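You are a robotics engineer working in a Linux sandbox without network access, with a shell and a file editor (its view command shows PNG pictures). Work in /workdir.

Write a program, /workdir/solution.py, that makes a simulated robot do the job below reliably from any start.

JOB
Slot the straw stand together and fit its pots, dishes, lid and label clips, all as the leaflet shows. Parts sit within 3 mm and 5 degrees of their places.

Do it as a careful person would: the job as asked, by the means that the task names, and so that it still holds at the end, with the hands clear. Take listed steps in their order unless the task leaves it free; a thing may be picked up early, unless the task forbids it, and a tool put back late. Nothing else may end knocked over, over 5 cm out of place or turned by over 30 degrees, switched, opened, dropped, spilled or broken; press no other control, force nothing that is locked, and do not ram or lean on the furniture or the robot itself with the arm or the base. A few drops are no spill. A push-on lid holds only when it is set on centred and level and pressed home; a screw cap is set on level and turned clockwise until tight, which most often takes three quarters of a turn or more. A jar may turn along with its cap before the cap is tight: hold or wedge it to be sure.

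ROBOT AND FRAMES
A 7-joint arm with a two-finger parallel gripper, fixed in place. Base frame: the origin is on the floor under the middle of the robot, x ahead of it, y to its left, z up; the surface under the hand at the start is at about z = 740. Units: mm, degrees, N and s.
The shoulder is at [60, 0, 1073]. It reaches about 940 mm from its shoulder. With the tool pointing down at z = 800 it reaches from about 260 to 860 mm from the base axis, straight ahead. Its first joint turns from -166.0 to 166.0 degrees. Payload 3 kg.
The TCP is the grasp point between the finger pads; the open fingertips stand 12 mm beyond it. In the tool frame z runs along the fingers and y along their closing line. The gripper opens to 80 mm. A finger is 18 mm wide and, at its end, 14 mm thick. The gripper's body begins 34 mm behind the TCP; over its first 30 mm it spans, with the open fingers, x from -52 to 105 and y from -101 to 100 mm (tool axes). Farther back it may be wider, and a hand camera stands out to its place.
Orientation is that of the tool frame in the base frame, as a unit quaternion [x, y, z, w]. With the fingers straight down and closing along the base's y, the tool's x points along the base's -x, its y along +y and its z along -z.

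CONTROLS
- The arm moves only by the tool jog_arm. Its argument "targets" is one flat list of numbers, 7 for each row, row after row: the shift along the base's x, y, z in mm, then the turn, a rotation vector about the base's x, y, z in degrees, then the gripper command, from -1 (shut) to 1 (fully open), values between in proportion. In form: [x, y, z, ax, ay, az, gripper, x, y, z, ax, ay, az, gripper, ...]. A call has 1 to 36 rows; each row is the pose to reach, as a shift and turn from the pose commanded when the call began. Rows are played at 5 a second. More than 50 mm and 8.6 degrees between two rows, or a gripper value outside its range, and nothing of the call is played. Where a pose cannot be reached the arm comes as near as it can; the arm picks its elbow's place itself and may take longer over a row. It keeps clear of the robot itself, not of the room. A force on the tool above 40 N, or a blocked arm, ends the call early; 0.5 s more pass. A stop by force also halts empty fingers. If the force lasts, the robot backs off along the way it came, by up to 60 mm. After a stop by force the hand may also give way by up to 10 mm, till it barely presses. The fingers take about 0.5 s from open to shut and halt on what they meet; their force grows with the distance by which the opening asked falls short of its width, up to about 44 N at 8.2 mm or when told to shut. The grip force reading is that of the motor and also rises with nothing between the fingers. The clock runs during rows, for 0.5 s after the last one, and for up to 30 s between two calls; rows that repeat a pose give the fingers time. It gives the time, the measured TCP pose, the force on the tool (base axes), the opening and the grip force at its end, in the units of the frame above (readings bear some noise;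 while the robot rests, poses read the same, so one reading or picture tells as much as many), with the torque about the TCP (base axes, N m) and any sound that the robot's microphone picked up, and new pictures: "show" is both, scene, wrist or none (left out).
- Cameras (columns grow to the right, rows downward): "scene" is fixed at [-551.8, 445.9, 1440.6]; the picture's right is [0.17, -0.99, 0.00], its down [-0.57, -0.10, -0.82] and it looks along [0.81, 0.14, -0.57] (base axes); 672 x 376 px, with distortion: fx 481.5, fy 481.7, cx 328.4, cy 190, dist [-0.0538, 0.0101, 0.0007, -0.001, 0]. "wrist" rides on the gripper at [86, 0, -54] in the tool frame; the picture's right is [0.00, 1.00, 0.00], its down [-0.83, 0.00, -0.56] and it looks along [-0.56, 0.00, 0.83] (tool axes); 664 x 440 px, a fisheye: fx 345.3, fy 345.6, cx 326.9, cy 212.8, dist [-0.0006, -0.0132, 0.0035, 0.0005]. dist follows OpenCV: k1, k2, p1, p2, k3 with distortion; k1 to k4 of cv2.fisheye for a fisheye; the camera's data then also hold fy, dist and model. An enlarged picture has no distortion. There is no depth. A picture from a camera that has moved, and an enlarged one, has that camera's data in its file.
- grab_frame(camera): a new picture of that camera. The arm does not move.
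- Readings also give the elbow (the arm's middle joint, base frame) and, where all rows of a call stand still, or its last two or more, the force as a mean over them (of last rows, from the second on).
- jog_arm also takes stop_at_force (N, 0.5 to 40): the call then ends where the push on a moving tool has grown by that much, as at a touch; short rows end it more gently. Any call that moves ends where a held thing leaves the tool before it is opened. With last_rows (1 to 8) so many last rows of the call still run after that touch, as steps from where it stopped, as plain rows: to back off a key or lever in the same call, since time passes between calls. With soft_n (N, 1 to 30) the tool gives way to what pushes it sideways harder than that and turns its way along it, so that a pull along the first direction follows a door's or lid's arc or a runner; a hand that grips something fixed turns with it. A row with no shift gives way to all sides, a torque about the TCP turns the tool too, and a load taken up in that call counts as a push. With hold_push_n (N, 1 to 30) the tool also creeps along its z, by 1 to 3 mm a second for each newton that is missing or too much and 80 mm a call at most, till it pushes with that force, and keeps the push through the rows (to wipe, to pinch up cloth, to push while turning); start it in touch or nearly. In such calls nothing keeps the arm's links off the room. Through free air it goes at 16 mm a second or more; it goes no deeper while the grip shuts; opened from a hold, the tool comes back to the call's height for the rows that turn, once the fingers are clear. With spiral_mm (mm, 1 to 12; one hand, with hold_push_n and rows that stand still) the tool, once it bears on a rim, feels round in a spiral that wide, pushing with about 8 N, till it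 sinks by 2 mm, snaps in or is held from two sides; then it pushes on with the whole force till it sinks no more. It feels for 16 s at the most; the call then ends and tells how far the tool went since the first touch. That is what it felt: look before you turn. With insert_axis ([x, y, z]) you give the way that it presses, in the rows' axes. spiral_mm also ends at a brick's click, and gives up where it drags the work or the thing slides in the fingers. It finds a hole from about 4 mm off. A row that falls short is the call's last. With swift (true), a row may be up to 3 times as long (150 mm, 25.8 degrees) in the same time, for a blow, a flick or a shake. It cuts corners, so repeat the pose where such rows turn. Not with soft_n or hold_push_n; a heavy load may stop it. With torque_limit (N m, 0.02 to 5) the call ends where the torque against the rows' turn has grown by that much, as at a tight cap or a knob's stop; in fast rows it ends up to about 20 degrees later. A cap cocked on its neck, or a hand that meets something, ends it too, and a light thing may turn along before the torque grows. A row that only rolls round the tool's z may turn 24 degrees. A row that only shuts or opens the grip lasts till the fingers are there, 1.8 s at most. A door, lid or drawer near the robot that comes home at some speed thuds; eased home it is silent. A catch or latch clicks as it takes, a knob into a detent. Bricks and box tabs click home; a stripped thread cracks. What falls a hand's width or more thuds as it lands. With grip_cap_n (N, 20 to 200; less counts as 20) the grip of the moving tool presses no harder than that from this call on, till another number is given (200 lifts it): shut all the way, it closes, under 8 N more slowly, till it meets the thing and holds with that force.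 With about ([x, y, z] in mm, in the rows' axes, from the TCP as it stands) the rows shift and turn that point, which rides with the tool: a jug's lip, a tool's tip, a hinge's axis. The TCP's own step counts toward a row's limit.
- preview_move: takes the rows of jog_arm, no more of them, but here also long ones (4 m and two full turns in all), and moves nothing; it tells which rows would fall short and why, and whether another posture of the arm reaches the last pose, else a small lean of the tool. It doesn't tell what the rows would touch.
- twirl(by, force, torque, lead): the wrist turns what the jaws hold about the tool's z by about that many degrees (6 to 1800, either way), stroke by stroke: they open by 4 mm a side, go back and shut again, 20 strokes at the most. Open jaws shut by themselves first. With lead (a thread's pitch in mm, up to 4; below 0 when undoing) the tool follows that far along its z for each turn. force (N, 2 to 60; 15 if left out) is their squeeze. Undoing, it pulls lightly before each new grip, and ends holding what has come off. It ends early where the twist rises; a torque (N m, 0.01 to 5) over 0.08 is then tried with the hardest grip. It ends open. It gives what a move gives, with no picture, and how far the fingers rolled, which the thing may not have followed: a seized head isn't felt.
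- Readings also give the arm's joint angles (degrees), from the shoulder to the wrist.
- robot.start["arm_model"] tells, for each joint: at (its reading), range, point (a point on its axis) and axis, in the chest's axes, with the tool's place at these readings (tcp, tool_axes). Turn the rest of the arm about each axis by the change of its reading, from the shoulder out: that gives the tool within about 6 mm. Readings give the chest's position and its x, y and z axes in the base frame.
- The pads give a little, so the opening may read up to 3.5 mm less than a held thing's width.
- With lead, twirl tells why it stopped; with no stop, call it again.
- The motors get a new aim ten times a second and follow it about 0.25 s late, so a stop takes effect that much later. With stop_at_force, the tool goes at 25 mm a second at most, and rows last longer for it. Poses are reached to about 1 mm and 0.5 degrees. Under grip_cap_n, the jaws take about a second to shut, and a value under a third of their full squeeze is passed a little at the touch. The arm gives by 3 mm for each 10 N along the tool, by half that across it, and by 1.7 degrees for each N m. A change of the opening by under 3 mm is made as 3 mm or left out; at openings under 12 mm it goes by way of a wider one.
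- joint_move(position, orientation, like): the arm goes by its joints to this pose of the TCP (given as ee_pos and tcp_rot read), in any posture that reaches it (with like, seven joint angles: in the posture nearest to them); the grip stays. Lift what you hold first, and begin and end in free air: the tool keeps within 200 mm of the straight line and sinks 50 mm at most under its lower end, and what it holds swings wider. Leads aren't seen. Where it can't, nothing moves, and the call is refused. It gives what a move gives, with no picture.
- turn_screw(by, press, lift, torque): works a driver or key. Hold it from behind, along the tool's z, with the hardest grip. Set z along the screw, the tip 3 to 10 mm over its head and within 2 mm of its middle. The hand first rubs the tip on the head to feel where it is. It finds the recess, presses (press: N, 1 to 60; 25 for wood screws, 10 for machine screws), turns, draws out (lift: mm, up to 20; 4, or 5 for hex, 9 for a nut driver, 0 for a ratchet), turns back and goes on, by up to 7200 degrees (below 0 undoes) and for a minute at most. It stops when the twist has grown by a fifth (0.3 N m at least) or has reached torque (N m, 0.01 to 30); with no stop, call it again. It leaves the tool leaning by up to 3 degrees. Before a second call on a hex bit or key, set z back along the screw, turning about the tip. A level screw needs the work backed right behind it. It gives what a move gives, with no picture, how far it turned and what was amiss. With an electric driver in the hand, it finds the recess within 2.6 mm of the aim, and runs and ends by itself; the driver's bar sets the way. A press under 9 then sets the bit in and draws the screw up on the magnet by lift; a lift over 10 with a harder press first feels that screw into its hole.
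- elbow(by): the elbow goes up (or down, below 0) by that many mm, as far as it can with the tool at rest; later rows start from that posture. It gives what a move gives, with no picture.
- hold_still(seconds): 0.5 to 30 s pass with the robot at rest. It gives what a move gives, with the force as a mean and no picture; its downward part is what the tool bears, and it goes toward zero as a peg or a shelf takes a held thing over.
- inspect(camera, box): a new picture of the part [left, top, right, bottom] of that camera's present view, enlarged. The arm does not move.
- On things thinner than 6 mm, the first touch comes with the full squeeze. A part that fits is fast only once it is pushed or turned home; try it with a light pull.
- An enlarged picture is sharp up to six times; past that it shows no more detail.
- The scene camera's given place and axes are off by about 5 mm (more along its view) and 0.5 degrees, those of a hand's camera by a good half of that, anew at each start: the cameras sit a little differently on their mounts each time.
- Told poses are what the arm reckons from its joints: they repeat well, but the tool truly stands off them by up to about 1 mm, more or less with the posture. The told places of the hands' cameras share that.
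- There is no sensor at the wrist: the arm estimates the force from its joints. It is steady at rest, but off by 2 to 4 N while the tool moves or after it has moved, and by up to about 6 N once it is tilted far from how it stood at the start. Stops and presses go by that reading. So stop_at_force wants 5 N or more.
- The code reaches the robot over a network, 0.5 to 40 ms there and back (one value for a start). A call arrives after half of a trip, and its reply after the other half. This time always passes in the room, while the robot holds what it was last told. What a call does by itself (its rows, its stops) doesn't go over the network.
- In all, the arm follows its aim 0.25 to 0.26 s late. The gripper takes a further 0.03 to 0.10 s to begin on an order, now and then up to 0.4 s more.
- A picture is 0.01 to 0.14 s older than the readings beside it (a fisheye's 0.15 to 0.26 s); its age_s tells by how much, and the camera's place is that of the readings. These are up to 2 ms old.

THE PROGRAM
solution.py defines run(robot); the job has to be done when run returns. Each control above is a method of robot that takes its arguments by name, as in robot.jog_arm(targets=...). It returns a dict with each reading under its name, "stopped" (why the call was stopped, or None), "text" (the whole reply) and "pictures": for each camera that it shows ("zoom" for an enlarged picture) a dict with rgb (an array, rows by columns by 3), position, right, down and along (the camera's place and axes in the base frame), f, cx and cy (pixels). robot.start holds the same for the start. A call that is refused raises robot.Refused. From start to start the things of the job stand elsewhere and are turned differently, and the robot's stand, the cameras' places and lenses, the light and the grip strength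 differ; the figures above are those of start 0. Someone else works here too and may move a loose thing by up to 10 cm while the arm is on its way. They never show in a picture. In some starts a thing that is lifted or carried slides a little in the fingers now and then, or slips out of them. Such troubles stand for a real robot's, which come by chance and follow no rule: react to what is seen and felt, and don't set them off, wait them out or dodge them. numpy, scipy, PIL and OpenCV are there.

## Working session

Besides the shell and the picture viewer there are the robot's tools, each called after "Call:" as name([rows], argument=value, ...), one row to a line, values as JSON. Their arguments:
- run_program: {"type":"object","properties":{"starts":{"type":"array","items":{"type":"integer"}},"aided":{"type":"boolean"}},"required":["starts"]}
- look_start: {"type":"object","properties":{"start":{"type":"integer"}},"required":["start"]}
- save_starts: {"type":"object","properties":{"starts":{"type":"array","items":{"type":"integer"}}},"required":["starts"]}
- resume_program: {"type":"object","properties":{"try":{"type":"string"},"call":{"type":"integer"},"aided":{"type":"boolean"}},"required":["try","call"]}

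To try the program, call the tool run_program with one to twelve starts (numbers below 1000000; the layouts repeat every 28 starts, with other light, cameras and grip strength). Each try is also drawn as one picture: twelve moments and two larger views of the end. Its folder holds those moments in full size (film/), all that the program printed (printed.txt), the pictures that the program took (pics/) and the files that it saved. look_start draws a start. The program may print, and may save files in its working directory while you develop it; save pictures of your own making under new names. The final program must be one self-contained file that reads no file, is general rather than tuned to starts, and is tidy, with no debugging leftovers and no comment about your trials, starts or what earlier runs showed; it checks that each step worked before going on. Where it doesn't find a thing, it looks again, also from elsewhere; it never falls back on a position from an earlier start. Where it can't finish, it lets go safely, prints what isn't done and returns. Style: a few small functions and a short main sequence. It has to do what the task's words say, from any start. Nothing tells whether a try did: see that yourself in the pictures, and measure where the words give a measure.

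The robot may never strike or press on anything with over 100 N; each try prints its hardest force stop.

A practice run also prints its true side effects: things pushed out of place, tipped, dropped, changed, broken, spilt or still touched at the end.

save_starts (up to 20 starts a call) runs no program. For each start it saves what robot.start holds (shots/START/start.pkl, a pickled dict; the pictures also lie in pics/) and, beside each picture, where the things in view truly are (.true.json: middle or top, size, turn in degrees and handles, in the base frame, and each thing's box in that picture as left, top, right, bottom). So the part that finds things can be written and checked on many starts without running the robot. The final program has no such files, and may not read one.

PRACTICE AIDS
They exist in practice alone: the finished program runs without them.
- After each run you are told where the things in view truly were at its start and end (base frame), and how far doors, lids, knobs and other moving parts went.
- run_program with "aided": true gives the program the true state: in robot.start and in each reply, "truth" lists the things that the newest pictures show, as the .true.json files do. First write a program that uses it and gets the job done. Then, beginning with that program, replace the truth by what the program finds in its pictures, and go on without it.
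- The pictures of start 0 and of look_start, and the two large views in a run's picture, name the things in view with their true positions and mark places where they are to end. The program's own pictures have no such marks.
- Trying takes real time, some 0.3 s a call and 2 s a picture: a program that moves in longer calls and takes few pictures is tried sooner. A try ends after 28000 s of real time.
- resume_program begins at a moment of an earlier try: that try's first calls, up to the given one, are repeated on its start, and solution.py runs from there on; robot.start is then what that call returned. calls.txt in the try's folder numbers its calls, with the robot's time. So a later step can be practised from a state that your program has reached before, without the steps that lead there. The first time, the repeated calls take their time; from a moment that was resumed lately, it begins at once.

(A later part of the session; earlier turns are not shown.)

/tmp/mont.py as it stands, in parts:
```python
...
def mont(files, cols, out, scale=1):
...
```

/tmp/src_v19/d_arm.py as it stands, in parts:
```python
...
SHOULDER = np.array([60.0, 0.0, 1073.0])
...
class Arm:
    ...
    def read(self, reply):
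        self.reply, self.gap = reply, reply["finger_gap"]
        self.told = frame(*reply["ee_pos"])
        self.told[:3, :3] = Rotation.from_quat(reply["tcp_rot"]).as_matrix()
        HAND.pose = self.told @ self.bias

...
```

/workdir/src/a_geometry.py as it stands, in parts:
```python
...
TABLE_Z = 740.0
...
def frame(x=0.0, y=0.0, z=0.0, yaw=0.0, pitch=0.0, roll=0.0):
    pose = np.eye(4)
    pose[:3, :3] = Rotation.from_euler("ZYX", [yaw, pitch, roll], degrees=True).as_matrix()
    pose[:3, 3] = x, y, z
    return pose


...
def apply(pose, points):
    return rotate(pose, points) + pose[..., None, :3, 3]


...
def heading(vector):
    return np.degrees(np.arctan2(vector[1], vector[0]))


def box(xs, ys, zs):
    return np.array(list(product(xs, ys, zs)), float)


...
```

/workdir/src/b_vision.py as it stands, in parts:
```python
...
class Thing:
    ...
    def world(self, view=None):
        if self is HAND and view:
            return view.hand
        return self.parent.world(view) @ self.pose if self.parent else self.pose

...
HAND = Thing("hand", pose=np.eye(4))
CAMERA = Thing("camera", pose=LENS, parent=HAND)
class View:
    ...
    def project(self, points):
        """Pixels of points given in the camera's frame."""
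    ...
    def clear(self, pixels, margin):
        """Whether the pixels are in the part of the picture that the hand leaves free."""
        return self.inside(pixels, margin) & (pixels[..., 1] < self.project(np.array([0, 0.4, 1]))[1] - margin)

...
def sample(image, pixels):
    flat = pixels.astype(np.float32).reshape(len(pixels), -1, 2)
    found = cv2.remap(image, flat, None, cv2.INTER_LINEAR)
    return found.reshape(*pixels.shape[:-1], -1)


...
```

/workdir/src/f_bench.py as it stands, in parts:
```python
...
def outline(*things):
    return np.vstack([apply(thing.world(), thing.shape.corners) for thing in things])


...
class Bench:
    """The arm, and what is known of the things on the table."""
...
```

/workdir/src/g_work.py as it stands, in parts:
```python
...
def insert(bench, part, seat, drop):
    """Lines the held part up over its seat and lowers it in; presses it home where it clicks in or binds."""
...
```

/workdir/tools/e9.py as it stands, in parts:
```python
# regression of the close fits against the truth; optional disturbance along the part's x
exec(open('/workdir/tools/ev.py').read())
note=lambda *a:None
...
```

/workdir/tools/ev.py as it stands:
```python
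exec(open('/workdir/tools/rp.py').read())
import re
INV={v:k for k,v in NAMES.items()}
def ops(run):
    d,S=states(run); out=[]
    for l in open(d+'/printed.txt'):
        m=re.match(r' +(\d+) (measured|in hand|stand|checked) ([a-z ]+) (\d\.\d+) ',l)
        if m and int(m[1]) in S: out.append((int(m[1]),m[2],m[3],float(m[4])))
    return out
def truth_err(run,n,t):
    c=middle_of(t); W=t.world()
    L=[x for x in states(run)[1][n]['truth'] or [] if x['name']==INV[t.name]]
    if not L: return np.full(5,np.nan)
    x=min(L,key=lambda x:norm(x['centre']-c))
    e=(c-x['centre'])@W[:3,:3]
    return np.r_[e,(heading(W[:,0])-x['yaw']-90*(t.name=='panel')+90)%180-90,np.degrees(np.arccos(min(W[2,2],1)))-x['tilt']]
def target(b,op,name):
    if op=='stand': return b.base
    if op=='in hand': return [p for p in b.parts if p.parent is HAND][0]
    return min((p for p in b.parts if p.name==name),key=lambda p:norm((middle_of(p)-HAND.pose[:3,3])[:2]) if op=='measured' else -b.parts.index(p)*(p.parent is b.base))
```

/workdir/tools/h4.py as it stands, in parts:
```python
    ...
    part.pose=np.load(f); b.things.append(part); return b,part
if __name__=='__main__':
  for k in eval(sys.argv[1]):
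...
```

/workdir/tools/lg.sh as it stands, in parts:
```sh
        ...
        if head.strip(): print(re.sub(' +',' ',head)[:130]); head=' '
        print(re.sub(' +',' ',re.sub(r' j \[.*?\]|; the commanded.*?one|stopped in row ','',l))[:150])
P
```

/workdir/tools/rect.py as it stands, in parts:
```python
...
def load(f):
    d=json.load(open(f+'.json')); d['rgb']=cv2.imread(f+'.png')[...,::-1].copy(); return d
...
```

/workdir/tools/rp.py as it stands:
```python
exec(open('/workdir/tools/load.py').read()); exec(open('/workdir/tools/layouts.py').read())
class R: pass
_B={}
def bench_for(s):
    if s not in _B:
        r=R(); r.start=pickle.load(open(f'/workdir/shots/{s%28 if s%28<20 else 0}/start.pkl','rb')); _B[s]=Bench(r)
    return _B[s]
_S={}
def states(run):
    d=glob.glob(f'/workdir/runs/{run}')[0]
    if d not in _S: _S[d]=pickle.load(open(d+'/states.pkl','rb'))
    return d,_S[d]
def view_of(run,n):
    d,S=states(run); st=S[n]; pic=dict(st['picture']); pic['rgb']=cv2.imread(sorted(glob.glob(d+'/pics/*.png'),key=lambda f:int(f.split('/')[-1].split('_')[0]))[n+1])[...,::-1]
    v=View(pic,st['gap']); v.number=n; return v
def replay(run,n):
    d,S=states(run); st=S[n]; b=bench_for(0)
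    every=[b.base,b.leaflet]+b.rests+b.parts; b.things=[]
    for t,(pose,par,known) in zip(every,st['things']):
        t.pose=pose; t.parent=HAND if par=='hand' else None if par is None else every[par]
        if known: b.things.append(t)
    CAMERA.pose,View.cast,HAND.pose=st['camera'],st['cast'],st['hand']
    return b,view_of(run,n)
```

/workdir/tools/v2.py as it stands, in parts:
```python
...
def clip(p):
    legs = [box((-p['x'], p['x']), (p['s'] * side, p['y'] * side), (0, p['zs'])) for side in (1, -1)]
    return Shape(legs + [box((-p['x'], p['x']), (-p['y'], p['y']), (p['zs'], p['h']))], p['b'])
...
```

```bash
cd /workdir; tools/lg.sh '021_*' | grep -v "^ refresh\|^ TRUTH\|== low board fit\|== panel fit\|== medium board fit\|== tall board fit\|^ pressed\|: the held thing left" | cut -c1-120
```

```text
----- 021_start63
 search panel rest [0.41] [623. 54. 740.] 11
 == dish stopover 1.0 20.9 3 [36. 4. 50.] 0 [876. 31. 789. 25. -0. -35.] [614. 14. 790. -44. 0. -35.]
 lowered [ 0.38 0.04 16.13 -0. -0.27 0. ] F [-1.1, -1.7, 2.1] gap 7.1 11:
 lowered [ 0.78 0.32 16.85 0.03 -0.36 -0.05] F [-2.8, -2.9, 0.7] gap 7.1 11:
 lowered [-0.42 0.35 16.43 0.14 -0.27 0.09] F [0.4, -2.1, 0.3] gap 7.1 11:
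 == dish fit 4.7 40 [ 0. 0. 48.] 0 [465. 33. 788. 101. 0. -20.] [593. 36. 806. 13. -0. -20.]
 EVENT call 254 t=468 None ['heard: thud'] [542.7, 344.7, 953.6] gap 32.0
 DROPPED at row 17 of 20 [542.7, 344.7, 953.6]
 67 located dish 0.99 [424.66 270.24 762.82 0.43] t=518
 == lid fit 1.5 17 [ 0. 0. 28.] 0 [541. 20. 768. 33. 0. 0.] [593. 36. 824. 13. -0. 0.]
 82 checked lid 0.94 [-0.42 1.62 -0.63 0.39 -0. 0.02] t=626
 == yellow clip fit 0.0 15 [ 0. 0. 28.] 0 [481. 47. 768. 122. 0. 0.] [698. 30. 894. -71. -0. 0.]
 EVENT call 380 t=683 None ['heard: thud'] [455.0, 353.4, 953.1] gap 26.9
 DROPPED at row 12 of 38 [455.1, 353.4, 953.2]
 97 located yellow clip 0.94 [441.14 343.12 756.19 0.18] t=730
 == yellow clip fit 5.3 15 [16. 0. 28.] 0 [501. 41. 767. 42. 0. -25.] [703. 29. 894. 110. -0. -25.]
 100 in hand yellow clip 0.93 [ 1.57 0.23 -1.68 0.08 0.9 0.31] t=751
 lowered [ 0.13 0.56 1.66 0.05 -0.23 0.22] F [-0.5, -1.1, -0.1] gap 15.0 13:
 102 checked yellow clip 0.99 [-1.78 -0.68 0.65 0.37 -0.13 -0.05] t=767
----- 021_start65
panel: 7: the force on the tool changed by as much as was asked; the commanded pose now lies on the row's line, as far a
 24 located panel 0.97 [679.08 -40.6 790.69 0.31] t=201
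 27 stand base 1.00 [-21.82 3.25 -0.27 0.13] t=221
panel: 8: the force on the tool changed by as much as was asked; the commanded pose now lies on the row's line, as far a
 36 located panel 0.98 [679.78 -40.94 790.43 0.2 ] t=294
 39 stand base 1.00 [-23.79 3.18 -0.27 0.37] t=313
 == panel stopover 1.0 9.2 8 [18. 0. 73.] 0 [747. 2. 821. 184. -0. 0.] [531. -16. 813. -44. -0. 0.]
 search lid [0.36] [604. -17. 740.] 97
 54 in hand panel 0.99 [-0.4 0.5 2.75 0.02 0.95 -0.37] t=434
 55 in hand panel 0.96 [ 7.53 0.22 2.25 -0.42 6.14 0.49] t=437
 lowered [-1.83 -0.01 1.91 -0.09 0.34 0.14] F [-3.7, -0.3, 3.0] gap 8.0 17:
 57 checked panel 0.92 [ 0.02 -0.79 2.4 1.01 -1. 0.18] t=451
 58 checked panel 0.98 [ 0.37 -1.51 4.82 3.65 0.01 0.1 ] t=456
panel: it is not home
 66 located panel 0.98 [ 729.41 -246.19 802.91 4.36] t=506
 == lid fit 1.5 17 [ 0. 0. 28.] 0 [600. -17. 768. 16. -0. 0.] [651. -11. 824. 10. -0. 0.]
 112 checked lid 0.84 [ 0.2 1.41 -0.87 -0.96 1.83 0.64] t=855
 == green clip stopover 1.0 12.5 61 [ 0. 0. 17.] 0 [554. -9. 757. -24. 0. 0.] [573. 12. 757. -12. 0. 0.]
 EVENT call 475 t=872 None ['heard: thud'] [624.5, 85.8, 919.6] gap 73.0
 DROPPED at row 8 of 17 [624.5, 85.8, 919.7]
 122 located green clip 0.92 [663.95 31.74 748.39 90.8 ] t=916
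 == green clip stopover 0.0 12.2 61 [ 0. 10. 1.] 0 [591. 4. 759. 152. 0. -6.] [578. 7. 757. 23. 0. -5.]
 == green clip stopover 1.0 18.5 61 [ 0. 10. 33.] 0 [548. 5. 757. 24. 0. -25.] [567. 5. 773. 55. 0. 65.]
 127 measured green clip 1.00 [ 0.77 1.93 0.73 -0. -0.02 0.06] t=956
----- 021_start66
 20 in hand panel 0.99 [-1.74 0.28 -0.43 -0.22 -0.55 0.15] t=170
 25 in hand panel 0.97 [-1.76 0.45 -0.49 -0.15 -0.51 0.61] t=209
 37 located tall board 0.98 [808.95 138.72 808.01 4.01] t=305
 lowered [ 0.65 -0.63 42.16 -0.2 -0.01 -0.15] F [0.2, 0.8, -1.0] gap 8.1 18:
 45 in hand medium board 0.99 [4.3 0.09 3.55 0.26 4.25 0.4 ] t=369
 lowered [-0.04 0.23 26.21 -0.01 -0.12 0.01] F [1.6, 1.8, 1.0] gap 7.4
 52 checked low board 0.92 [0.11 0.35 0.83 2.74 0.14 0.11] t=433
 == dish stopover 1.0 8.2 40 [ 0. 0. 45.] 0 [819. 35. 785. 167. -0. 10.] [505. 56. 785. -86. -0. 10.]
 == lid stopover 1.0 7.3 17 [ 0. 0. 28.] 0 [794. 42. 768. 23. -0. -5.] [522. 58. 768. 152. 0. -5.]
 DROPPED at row 8 of 36 [635.4, 513.7, 932.4]
 85 located lid 0.93 [655.23 527.18 754.41 0.16] t=754
 == lid stopover 1.0 6.8 17 [ 0. 0. 28.] 0 [795. 42. 768. 27. 0. -5.] [522. 58. 768. 152. 0. -5.]
 == lid fit 3.6 17 [ 0. 0. 28.] 0 [522. 58. 768. 152. 0. 10.] [705. 29. 823. 15. -0. 10.]
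 93 checked lid 0.97 [ 0.55 -1.66 -0.22 -0.52 -0.71 -0.21] t=836
 == yellow clip fit 0.0 15 [ 0. 0. 28.] 0 [750. 69. 768. -5. 0. -0.] [606. 35. 894. 100. 0. -0.]
 EVENT call 446 t=894 None ['heard: thud'] [292.0, 595.5, 953.1] gap 27.0
 DROPPED at row 8 of 21 [292.0, 595.5, 953.1]
 108 located yellow clip 0.98 [296.46 602.59 757.37 0.23] t=942
----- 021_start67
 41 in hand low board 0.99 [-1.24 -0.89 -2.38 -0.42 -1.32 0.2 ] t=286
 == green pot fit 0.7 40 [ 0. 0. 99.] 0 [367. 47. 839. 19. -0. -0.] [589. 29. 857. 67. -0. -0.]
 EVENT call 177 t=324 None ['heard: thud'] [511.5, 312.4, 1002.9] gap 31.4
 DROPPED at row 11 of 16 [511.5, 312.4, 1002.9]
 search lid [0.17] [380. 24. 740.] -1
 53 located green pot 0.78 [463.79 218.25 775.94 89.67] t=376
 == green pot stopover 1.0 9.3 52 [ 0. 0. 90.] 0 [451. 23. 776. -99. 0. 60.] [614. 71. 830. 79. -0. -30.]
 55 measured green pot 0.71 [ 0.82 -1.8 -0.06 -0. -0. -0.17] t=393
 56 in hand green pot 1.00 [-0.06 0.54 -2.26 -0.85 -0.29 -0.06] t=412
 set down [-0.54 0.35 3.63 0.12 0.06 0.1 ] F [0.7, 0.1, 2.7] gap 51.8 10:
 == lid fit 1.5 17 [ 0. 0. 28.] 0 [379. 23. 768. -87. 0. 0.] [570. 24. 824. 72. -0. -0.]
 78 measured lid 0.96 [ 0.5 -1.68 0.14 -0. -0. -0.21] t=596
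 EVENT call 323 t=604 None ['heard: thud'] [470.2, 174.5, 930.9] gap 30.0
 DROPPED at row 5 of 32 [470.2, 174.5, 930.9]
 86 located lid 0.80 [470.28 55.97 755.04 119.08] t=654
 == lid stopover -0.5 13.3 74 [0. 0. 3.] 0 [419. 7. 761. -57. 0. -19.] [587. 67. 760. -67. 0. -19.]
 == lid stopover 0.8 13.8 74 [ 0. 14. 3.] 0 [585. 68. 772. -67. -0. -39.] [588. 71. 758. 49. 0. 45.]
 == lid fit 1.5 17 [ 0. 0. 28.] 0 [578. 70. 768. 47. -0. -0.] [569. 24. 824. 72. -0. 0.]
 lowered [ 0.68 0.31 1.91 -0.1 -0.05 0.01] F [1.6, -0.2, 1.1] gap 16.6 18:
 98 checked lid 0.94 [ 1.97 1.5 -1.47 -0.69 -0.41 0.03] t=755
 == green clip fit 0.0 15 [ 0. 0. 28.] 0 [662. 59. 768. -7. 0. -0.] [602. 31. 894. -26. 0. 0.]
 DROPPED at row 1 of 13 [573.4, 314.6, 906.7]
 set down [-0.36 -0.37 14.3 -0. 0.06 0.08] F [1.9, 1.2, -0.9] gap 14.1 2:
 111 located green clip 1.00 [319.39 521.4 756.71 0.23] t=838
 == green clip fit 0.0 15 [ 0. 0. 28.] 0 [583. 64. 768. 176. -0. -0.] [601. 31. 893. -26. -0. -0.]
 EVENT call 465 t=854 1: the force on the tool passed its limit at 40 N (the readings are from after the stop) [] [319.0
 114 in hand green clip 0.95 [ 2.16 -0.97 11.67 -0.01 1.05 0.44] t=865
 lowered [-0.39 -0.35 1.64 -0.06 -0.15 0.1 ] F [2.0, -0.3, 1.7] gap 14.1 12:
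----- 021_start68
 search panel rest [0.41] [488. 47. 740.] 23
 47 located low board 0.98 [747.43 -3.31 766.42 0.17] t=359
 == yellow pot fit 0.7 40 [ 0. 0. 99.] 0 [421. 74. 839. 150. -0. 0.] [602. 17. 857. 130. -0. 0.]
 EVENT call 238 t=460 None ['heard: thud'] [190.7, 461.8, 1001.9] gap 32.2
 DROPPED at row 5 of 25 [190.7, 461.8, 1001.9]
 67 located yellow pot 0.89 [ 54.06 425.75 764.89 89.25] t=510
 == yellow pot fit 7.1 40 [ 0. 0. 102.] 0 [452. 97. 766. 57. 0. 59.] [606. 17. 860. -50. 0. -30.]
 short [ 0.4 -2.8 -40.1 -0.3 0.7 -0. ] F [2.1, 0.0, 4.7] gap 31.2 2:
yellow pot: the hand met something
 77 located yellow pot 0.91 [ 54.25 425.28 764.2 88.99] t=583
 == yellow pot fit 9.9 40 [ 0. 0. 102.] 0 [452. 97. 765. 57. -0. 44.] [606. 17. 860. -50. 0. -45.]
 EVENT call 304 t=594 14: the force on the tool passed its limit at 40 N (the readings are from after the stop) [] [7.5,
yellow pot: 14: the force on the tool passed its limit at 40 N (the readings are from after the stop)
 86 located yellow pot 0.91 [ 54.12 425.69 764.11 88.92] t=653
 == yellow pot fit 9.9 40 [ 0. 0. 102.] 0 [452. 97. 765. 57. -0. 44.] [606. 17. 860. -50. 0. -45.]
 EVENT call 335 t=665 14: the force on the tool passed its limit at 40 N (the readings are from after the stop) [] [8.1,
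yellow pot: 14: the force on the tool passed its limit at 40 N (the readings are from after the stop)
 95 located yellow pot 0.90 [ 54.37 425.77 764.12 89.03] t=721
 == yellow pot fit 9.9 40 [ 0. 0. 102.] 0 [452. 97. 765. 57. -0. 44.] [606. 17. 860. -50. 0. -45.]
 EVENT call 366 t=733 14: the force on the tool passed its limit at 40 N (the readings are from after the stop) [] [7.5,
yellow pot: 14: the force on the tool passed its limit at 40 N (the readings are from after the stop)
 104 located yellow pot 0.89 [ 54.78 425.32 764.16 88.88] t=791
 == yellow pot fit 7.0 40 [ 0. 0. 102.] 0 [452. 96. 765. 57. 0. 59.] [606. 17. 860. -50. 0. -30.]
 short [ 1.4 -2.6 -39.6 -0.5 0.5 -0.1] F [2.2, -1.0, 3.0] gap 31.4 2:
yellow pot: the hand met something
 114 located yellow pot 0.89 [ 55.28 425.29 764.24 88.87] t=865
 == yellow pot fit 9.9 40 [ 0. 0. 102.] 0 [452. 96. 765. 57. 0. 44.] [606. 17. 860. -50. 0. -45.]
 EVENT call 432 t=877 14: the force on the tool passed its limit at 40 N (the readings are from after the stop) [] [8.1,
yellow pot: 14: the force on the tool passed its limit at 40 N (the readings are from after the stop)
 123 located yellow pot 0.89 [ 55.49 425.16 764.4 89.15] t=934
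 == yellow pot fit 9.9 40 [ 0. 0. 102.] 0 [452. 96. 765. 57. 0. 44.] [606. 17. 860. -50. 0. -45.]
 EVENT call 463 t=946 14: the force on the tool passed its limit at 40 N (the readings are from after the stop) [] [9.8,
yellow pot: 14: the force on the tool passed its limit at 40 N (the readings are from after the stop)
Stopped: the yellow pot could not be placed. Not fitted: yellow pot, dish, dish, lid, green clip, yellow clip
----- 021_start69
 search panel rest [0.44] [578. 53. 740.] 13
 27 located panel 0.96 [511.99 511.47 756.56 90.01] t=215
panel: the hand can't get at it
 touched [0. 1.1 3. 0.1 0.1 0. ] [-40. 20.] F [-1.6, -1.6, 7.6] gap 0.0 10:
 dragged [ 1.6 0.3 3.3 0.1 -0.4 0.1] F [2.9, -0.9, 8.6] gap 0.0
 search panel rest [0.41] [569. 55. 740.] 19
 35 located panel 0.99 [479.52 528.47 756.39 89.92] t=283
panel: the hand can't get at it
 touched [ 0.6 1.1 3.6 0.1 -0. -0.1] [ 20. -40.] F [0.5, -1.4, 2.5] gap 0.0 10:
 dragged [-0.1 2.4 3.7 0.3 -0.2 -0.1] F [-0.5, 3.9, 6.9] gap 0.0
 search panel rest [0.27] [559. 54. 740.] 12
 43 located panel 0.96 [495.55 493.65 756.14 89.98] t=346
panel: the hand can't get at it
 touched [ 0.2 0.1 3.9 -0.1 0.1 0.1] [-60. 40.] F [0.5, -0.7, 2.3] gap 0.0 10:
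 dragged [ 1.9 1.4 3.9 0. -0.2 0.1] F [4.8, -0.2, 8.1] gap 0.0
 search yellow pot [0.79] [463. 67. 740.] 21
 search panel rest [0.34] [647. 56. 740.] 140
 51 located panel 0.94 [461.21 522.51 756.44 89.84] t=414
panel: the hand can't get at it
 touched [-0. 0.1 3.1 0.1 0. -0. ] [-40. 0.] F [-0.7, -1.6, 2.2] gap 0.0 10:
 dragged [ 3.5 0.4 3.3 0.2 -0.5 -0. ] F [5.3, -0.1, 5.5] gap 0.0
 search yellow clip [0.32] [451. 49. 740.] -61
 search yellow pot [0.78] [439. 68. 740.] -162
 search panel rest [0.34] [627. 59. 740.] 145
 59 located panel 0.95 [427.44 522.62 756.21 89.86] t=477
panel: the hand can't get at it
 touched [ 1.4 1.4 3.4 -0.1 0.3 0. ] [ 40. -40.] F [-0.6, -0.9, 1.6] gap 0.0 11:
 dragged [1.2 1.7 3.6 0.1 0.1 0. ] F [-1.8, 1.7, 7.3] gap 0.0
 search panel rest [0.31] [522. 57. 740.] 19
 67 located panel 0.97 [447.2 493.19 755.65 90.14] t=540
panel: the hand can't get at it
 touched [ 0.7 1.2 3.2 0. -0.1 -0.1] [20. 40.] F [-0.4, -0.8, 1.7] gap 0.0 10:
 dragged [-0.1 0.4 -7.8 0. -0.1 -0.1] F [0.4, -3.1, 4.6] gap 0.0
 75 located panel 0.96 [452.95 508.38 748.3 90.05] t=602
panel: the hand can't get at it
Stopped: the panel could not be placed. Not fitted: panel, panel, tall board, medium board, low board, green pot, yellow
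```

```bash
cd /workdir && ls runs/021_start68/film runs/021_start69/d0[23]*located*; grep "EVENT call 304\|short" runs/021_start68/printed.txt | cut -c1-330 | head -3; python3 - <<'P'
import sys,glob
sys.path.insert(0,'tools'); from mont import mont
f=sorted(glob.glob('runs/021_start68/film/*'))
g=sorted(glob.glob('runs/021_start69/pics/*'))
print(f)
mont([x for x in f if 'scene' in x or x.endswith('png')][7:11]+[x for x in g if x.split('/')[-1][:3] in ('021','023','045','069') and x.endswith('png')],4,'/tmp/m.png',0.62)
P
```

```text
runs/021_start69/d027_located.jpg
runs/021_start69/d035_located.jpg

runs/021_start68/film:
00_0s.png
01_27s.png
02_70s.png
03_140s.png
04_180s.png
05_228s.png
06_287s.png
07_363s.png
08_456s.png
09_652s.png
10_814s.png
11_953s.png
       short [  0.4  -2.8 -40.1  -0.3   0.7  -0. ] F [2.1, 0.0, 4.7] gap 31.2 j [71, 50, 44, 110, -58, 102, -5] stopped in row 2: 
   EVENT call 304 t=594 stopped in row 14: the force on the tool passed its limit at 40 N (the readings are from after the stop); the commanded pose is now the measured one [] [7.5, 449.4, 807.2] gap 30.7
       short [  1.4  -2.6 -39.6  -0.5   0.5  -0.1] F [2.2, -1.0, 3.0] gap 31.4 j [71, 50, 45, 110, -58, 102, -5] stopped in row 2: 
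['runs/021_start68/film/00_0s.png', 'runs/021_start68/film/01_27s.png', 'runs/021_start68/film/02_70s.png', 'runs/021_start68/film/03_140s.png', 'runs/021_start68/film/04_180s.png', 'runs/021_start68/film/05_228s.png', 'runs/021_start68/film/06_287s.png', 'runs/021_start68/film/07_363s.png', 'runs/021_start68/film/08_456s.png', 'runs/021_start68/film/09_652s.png', 'runs/021_start68/film/10_814s.png', 'runs/021_start68/film/11_953s.png']
```

View /tmp/m.png

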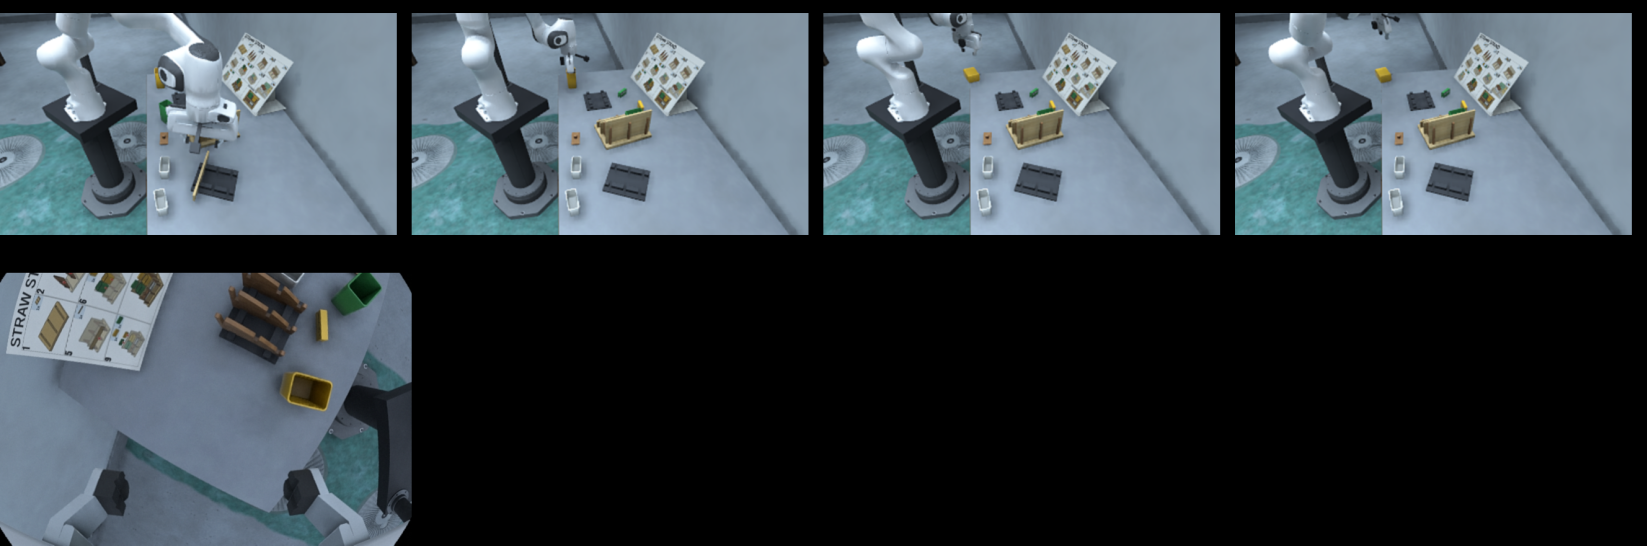

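```bash
cd /workdir && python3 - <<'P'
import sys,glob
sys.path.insert(0,'tools'); from mont import mont
g=sorted(glob.glob('runs/021_start69/pics/*.png'),key=lambda f:int(f.split('/')[-1].split('_')[0]))
mont([g[n+1] for n in (21,29,53,69)],2,'/tmp/m.png',0.9)
P
grep -v "^ *pose\|refresh\|leaflet" runs/021_start65/printed.txt | sed 's/; the commanded.*//; s/  */ /g; s/ j \[[^]]*\]//' | cut -c1-150 | awk '/arrange/,/ 17 /' | head -14; grep -v "^ *pose\|refresh\|leaflet" runs/021_start67/printed.txt | sed 's/; the commanded pose is now the measured one//; s/  */ /g; s/ j \[[^]]*\]//' | cut -c1-200 | awk '/111 located/,/114 in/'
```

```text
 arrange 0 253.7
 arrange 0 216.5
 arrange 20.0 278.3
 arrange 20.0 56.4
 arrange 23.0 221.4
 arrange 23.0 63.4
 == panel fit 3.3 8 [12. 0. 66.] 0 [742. 10. 814. -4. -0. -5.] [794. -13. 814. 12. 0. -5.]
 14 measured panel 1.00 [ 0.37 0.47 -0.02 -0. 0. 0.03] t=117
 gripped [-0.4 0. -0.1 0.1 -0.2 0. ] F [-2.4, -0.6, 3.8] gap 8.0 
 15 in hand panel 1.00 [-0.37 -0.06 -0.29 0.08 0.25 -0.07] t=128
 15 stand base 1.00 [-0.57 -0.2 0.03 -0.03] t=128
 16 in hand panel 1.00 [ 0.15 0.09 -0.07 -0.05 0.14 -0. ] t=131
 16 stand base 0.98 [-0.21 0.15 0.44 0.07] t=131
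 lowered [-1.54 0.13 -0.57 0.05 0.01 0.04] F [-2.4, 1.3, 10.8] gap 8.0 
 111 located green clip 1.00 [319.39 521.4 756.71 0.23] t=838
 == green clip fit 0.0 15 [ 0. 0. 28.] 0 [583. 64. 768. 176. -0. -0.] [601. 31. 893. -26. -0. -0.]
 113 measured green clip 0.99 [ 0.25 -0.9 0.1 -0. -0. 0.13] t=851
 EVENT call 465 t=854 stopped in row 1: the force on the tool passed its limit at 40 N (the readings are from after the stop) [] [319.0, 521.8, 767.6] gap 15.2
 gripped [ 0.1 -0.3 0. -0. -0.4 0.3] F [0.6, 1.6, -0.7] gap 15.2 stopped in row 1: 
 TRUTH green clip held off [ -1. 1. -13.] at [572.0, 315.0, 906.0] yaw 6.0 tilt 1 believed 0 pic 114
 114 in hand green clip 0.95 [ 2.16 -0.97 11.67 -0.01 1.05 0.44] t=865
```

View /tmp/m.png

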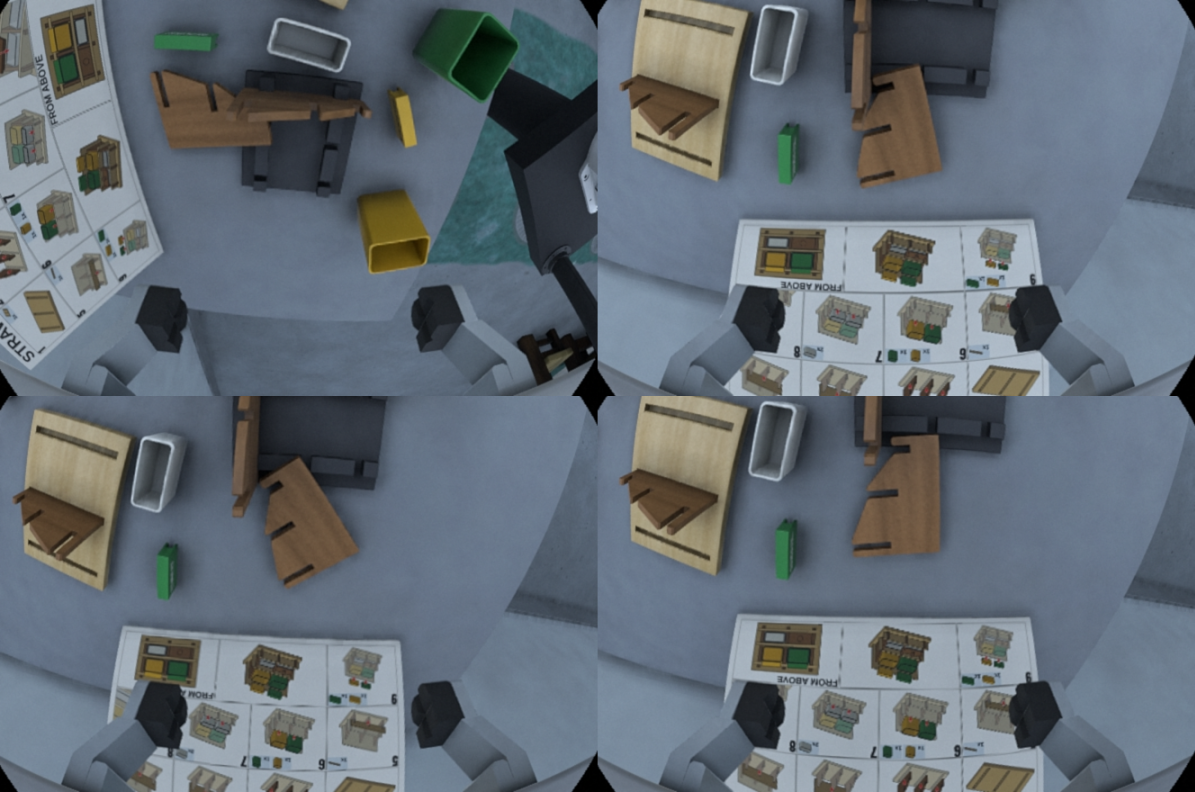

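```bash
cd /workdir && cat > tools/tb.py <<'P'
exec(open('/workdir/tools/ev.py').read())
def sweep_views(run):
    d,S=states(run); n0=min(S); return [view_of(run,n) for n in range(n0,n0+7)]
def plan_view(b,views,pose,step=4):
    xs,ys=np.meshgrid(np.arange(-750,750,step),np.arange(800,-100,-step))
    P=apply(pose,np.c_[xs.ravel(),ys.ravel(),0*xs.ravel()].astype(float))
    tot=np.zeros(xs.shape+(3,)); cnt=np.zeros(xs.shape+(1,))
    for v in views:
        px=v.project(apply(inv(CAMERA.world(v)),P)).reshape(*xs.shape,2); ok=v.clear(px,8)&(norm(px-v.centre,axis=2)<330)
        tot+=sample(v.rgb,px)*ok[...,None]; cnt+=ok[...,None]
    return tot/np.maximum(cnt,1)
if __name__=='__main__':
    ims=[]
    for run in sys.argv[1:]:
        b,_=replay(run,14); views=sweep_views(run)
        L=b.leaflet.pose; im=plan_view(b,views,frame(*SHOULDER[:2],740,heading(L[:,0])-90))
        print(run,round(b.bearing),'leaflet yaw',round(heading(L[:,0])),apply(inv(frame(*SHOULDER[:2],740,heading(L[:,0])-90)),L[None,:3,3]).round())
        ims.append(np.clip(im*220/np.percentile(im,99),0,255).astype(np.uint8)[...,::-1])
    mont(ims,3,'/tmp/m.png',1.3)
P
python3 tools/tb.py 021_start63 021_start65 021_start66 021_start68 021_start69 020_start58 020_start59 020_start61 019_start56
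```

```text
021_start63 59 leaflet yaw 56 [[ 44. 941.   0.]]
021_start65 59 leaflet yaw 18 [[ 96. 974.   0.]]
021_start66 59 leaflet yaw 46 [[-157.  926.    0.]]
021_start68 59 leaflet yaw 60 [[183. 835.   0.]]
021_start69 59 leaflet yaw 53 [[ 35. 883.   0.]]
020_start58 59 leaflet yaw 49 [[-245.  860.    0.]]
020_start59 59 leaflet yaw 53 [[-183.  963.    0.]]
020_start61 59 leaflet yaw 64 [[-30. 868.   0.]]
019_start56 59 leaflet yaw 51 [[-424.  836.    0.]]
```

View /tmp/m.png

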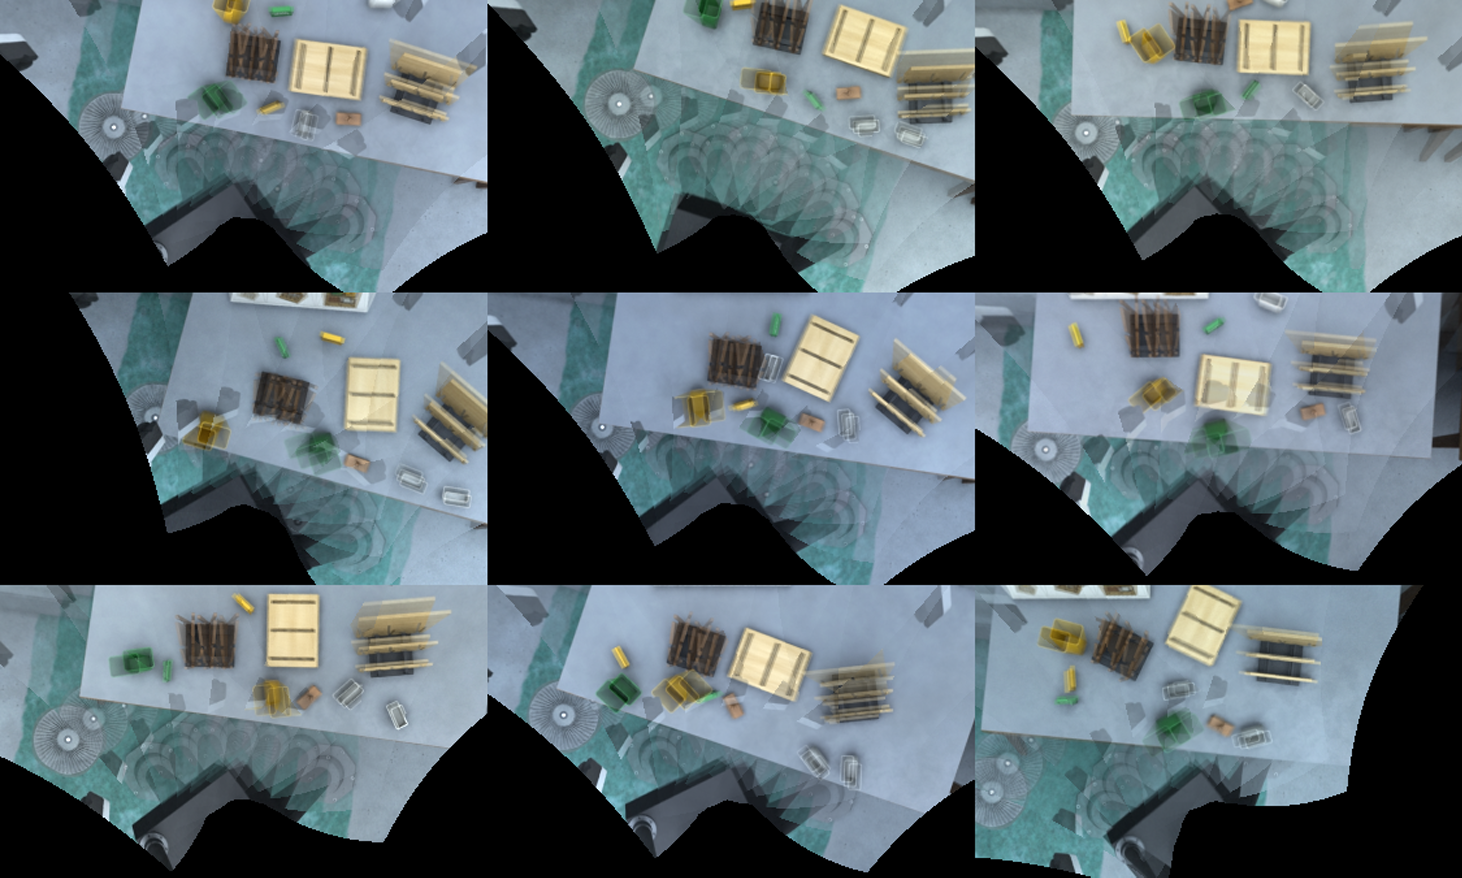

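```bash
cd /workdir && cat >> src/c_search.py <<'P'


def contrasts(views, place, start, end, outward):
    """How much the colour changes across each line from start to end, moved outward in steps, on the table's plane."""
    points = apply(place, (np.linspace(start, end, 40) + np.arange(80)[:, None, None] * outward).reshape(-1, 3))
    total, count = 0, 0
    for view in views:
        pixels = view.project(apply(inv(CAMERA.world(view)), points)).reshape(80, 40, 2)
        seen = view.clear(pixels, 20)[..., None] & (norm(pixels - view.centre, axis=2, keepdims=True) < 320)
        total += np.diff(np.log(sample(view.rgb, pixels) + 10), axis=0) * seen[1:] * seen[:-1]
        count += seen[1:] * seen[:-1]
    return norm(np.median(total / np.maximum(count, 1), 1), axis=1)


def table_outline(views, points, bearing):
    """The table's corners, from the nearest long straight edges in front of and beside the points on it."""
    best = 0, None
    for yaw in bearing + np.arange(-45, 45, 0.5):
        place = frame(z=TABLE_Z, yaw=yaw)
        (near, right, _), (far, left, _) = (end(apply(inv(place), points), 0) for end in (np.min, np.max))
        front = contrasts(views, place, (near, right, 0), (near, left, 0), (-4, 0, 0))
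        best = max(best, (front.max(), place, (near - 4 * front.argmax(), far), (right, left)), key=lambda entry: entry[0])
    _, place, xs, ys = best
    sides = [contrasts(views, place, (xs[0], y, 0), (xs[0] + 350, y, 0), (0, step, 0)) for y, step in zip(ys, (-4, 4))]
    log("table", round(best[0], 3), [(round(s.max(), 3), 4 * s.argmax(), 4 * np.argmax(s > 0.025)) for s in sides], front.argmax())  #DBG
    ys = [y + step * np.argmax(side > 0.025) for y, step, side in zip(ys, (-4, 4), sides)]
    return cv2.convexHull(apply(place, box(xs, ys, [0]))[:, :2].astype(np.float32))
P
cat > tools/tb2.py <<'P'
__name__='x'
exec(open('/workdir/tools/tb.py').read())
ims=[]; seen=set()
for d in sorted(glob.glob('/workdir/runs/0[12][0-9]_*'))[::-1]:
    run=d.split('/')[-1]; k=int(run.split('start')[1])%28
    if k in seen or int(run[:3])<12: continue
    try: b,_=replay(run,14); views=sweep_views(run)
    except Exception: continue
    seen.add(k); r=R(); r.start=pickle.load(open(f'/workdir/shots/{k}/start.pkl','rb')); hp=HAND.pose; bearing=Bench(r).bearing
    log=lambda *w:print(run,*[re.sub(r'np\.\w+\(([^)]*)\)',r'\1',str(x)) for x in w[1:]])
    A=table_outline(views,outline(*b.things),bearing)
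    P=frame(*SHOULDER[:2],740,bearing-90); im=plan_view(b,views,P); im=np.clip(im*220/np.percentile(im,99),0,255).astype(np.uint8)[...,::-1].copy()
    q=apply(inv(P),np.c_[A[:,0],np.zeros(len(A))]); cv2.polylines(im,[np.c_[(q[:,0]+750)/4,(800-q[:,1])/4].round().astype(np.int32)],True,(0,0,255)); ims.append(im[:160])
mont(ims,4,'/tmp/m.png',1.05)
P
time python3 tools/tb2.py
```

```text
021_start69 0.494 [(0.884, 200, 196), (0.498, 152, 148)] 19
021_start68 0.429 [(1.212, 256, 252), (0.451, 96, 92)] 29
021_start67 0.426 [(0.975, 204, 200), (0.412, 40, 36)] 52
021_start66 0.379 [(0.893, 228, 220), (0.514, 76, 72)] 65
021_start65 0.461 [(1.144, 232, 228), (0.605, 40, 36)] 55
021_start63 0.454 [(0.937, 252, 248), (0.648, 104, 100)] 46
020_start64 0.426 [(0.902, 196, 192), (0.572, 104, 100)] 35
020_start62 0.451 [(0.795, 236, 232), (0.649, 84, 80)] 10
020_start61 0.609 [(0.652, 252, 248), (0.627, 132, 128)] 2
020_start60 0.347 [(0.948, 208, 204), (0.507, 28, 24)] 24
020_start59 0.485 [(0.738, 204, 200), (0.487, 32, 28)] 3
020_start58 0.323 [(0.921, 216, 0), (0.417, 96, 92)] 27
019_start57 0.518 [(1.266, 232, 228), (0.593, 124, 120)] 2
019_start56 0.351 [(0.011, 4, 0), (0.385, 40, 36)] 3
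014_start43 0.375 [(0.939, 256, 248), (0.437, 72, 68)] 2
real	0m27.225s
user	0m29.398s
sys	0m0.146s
```

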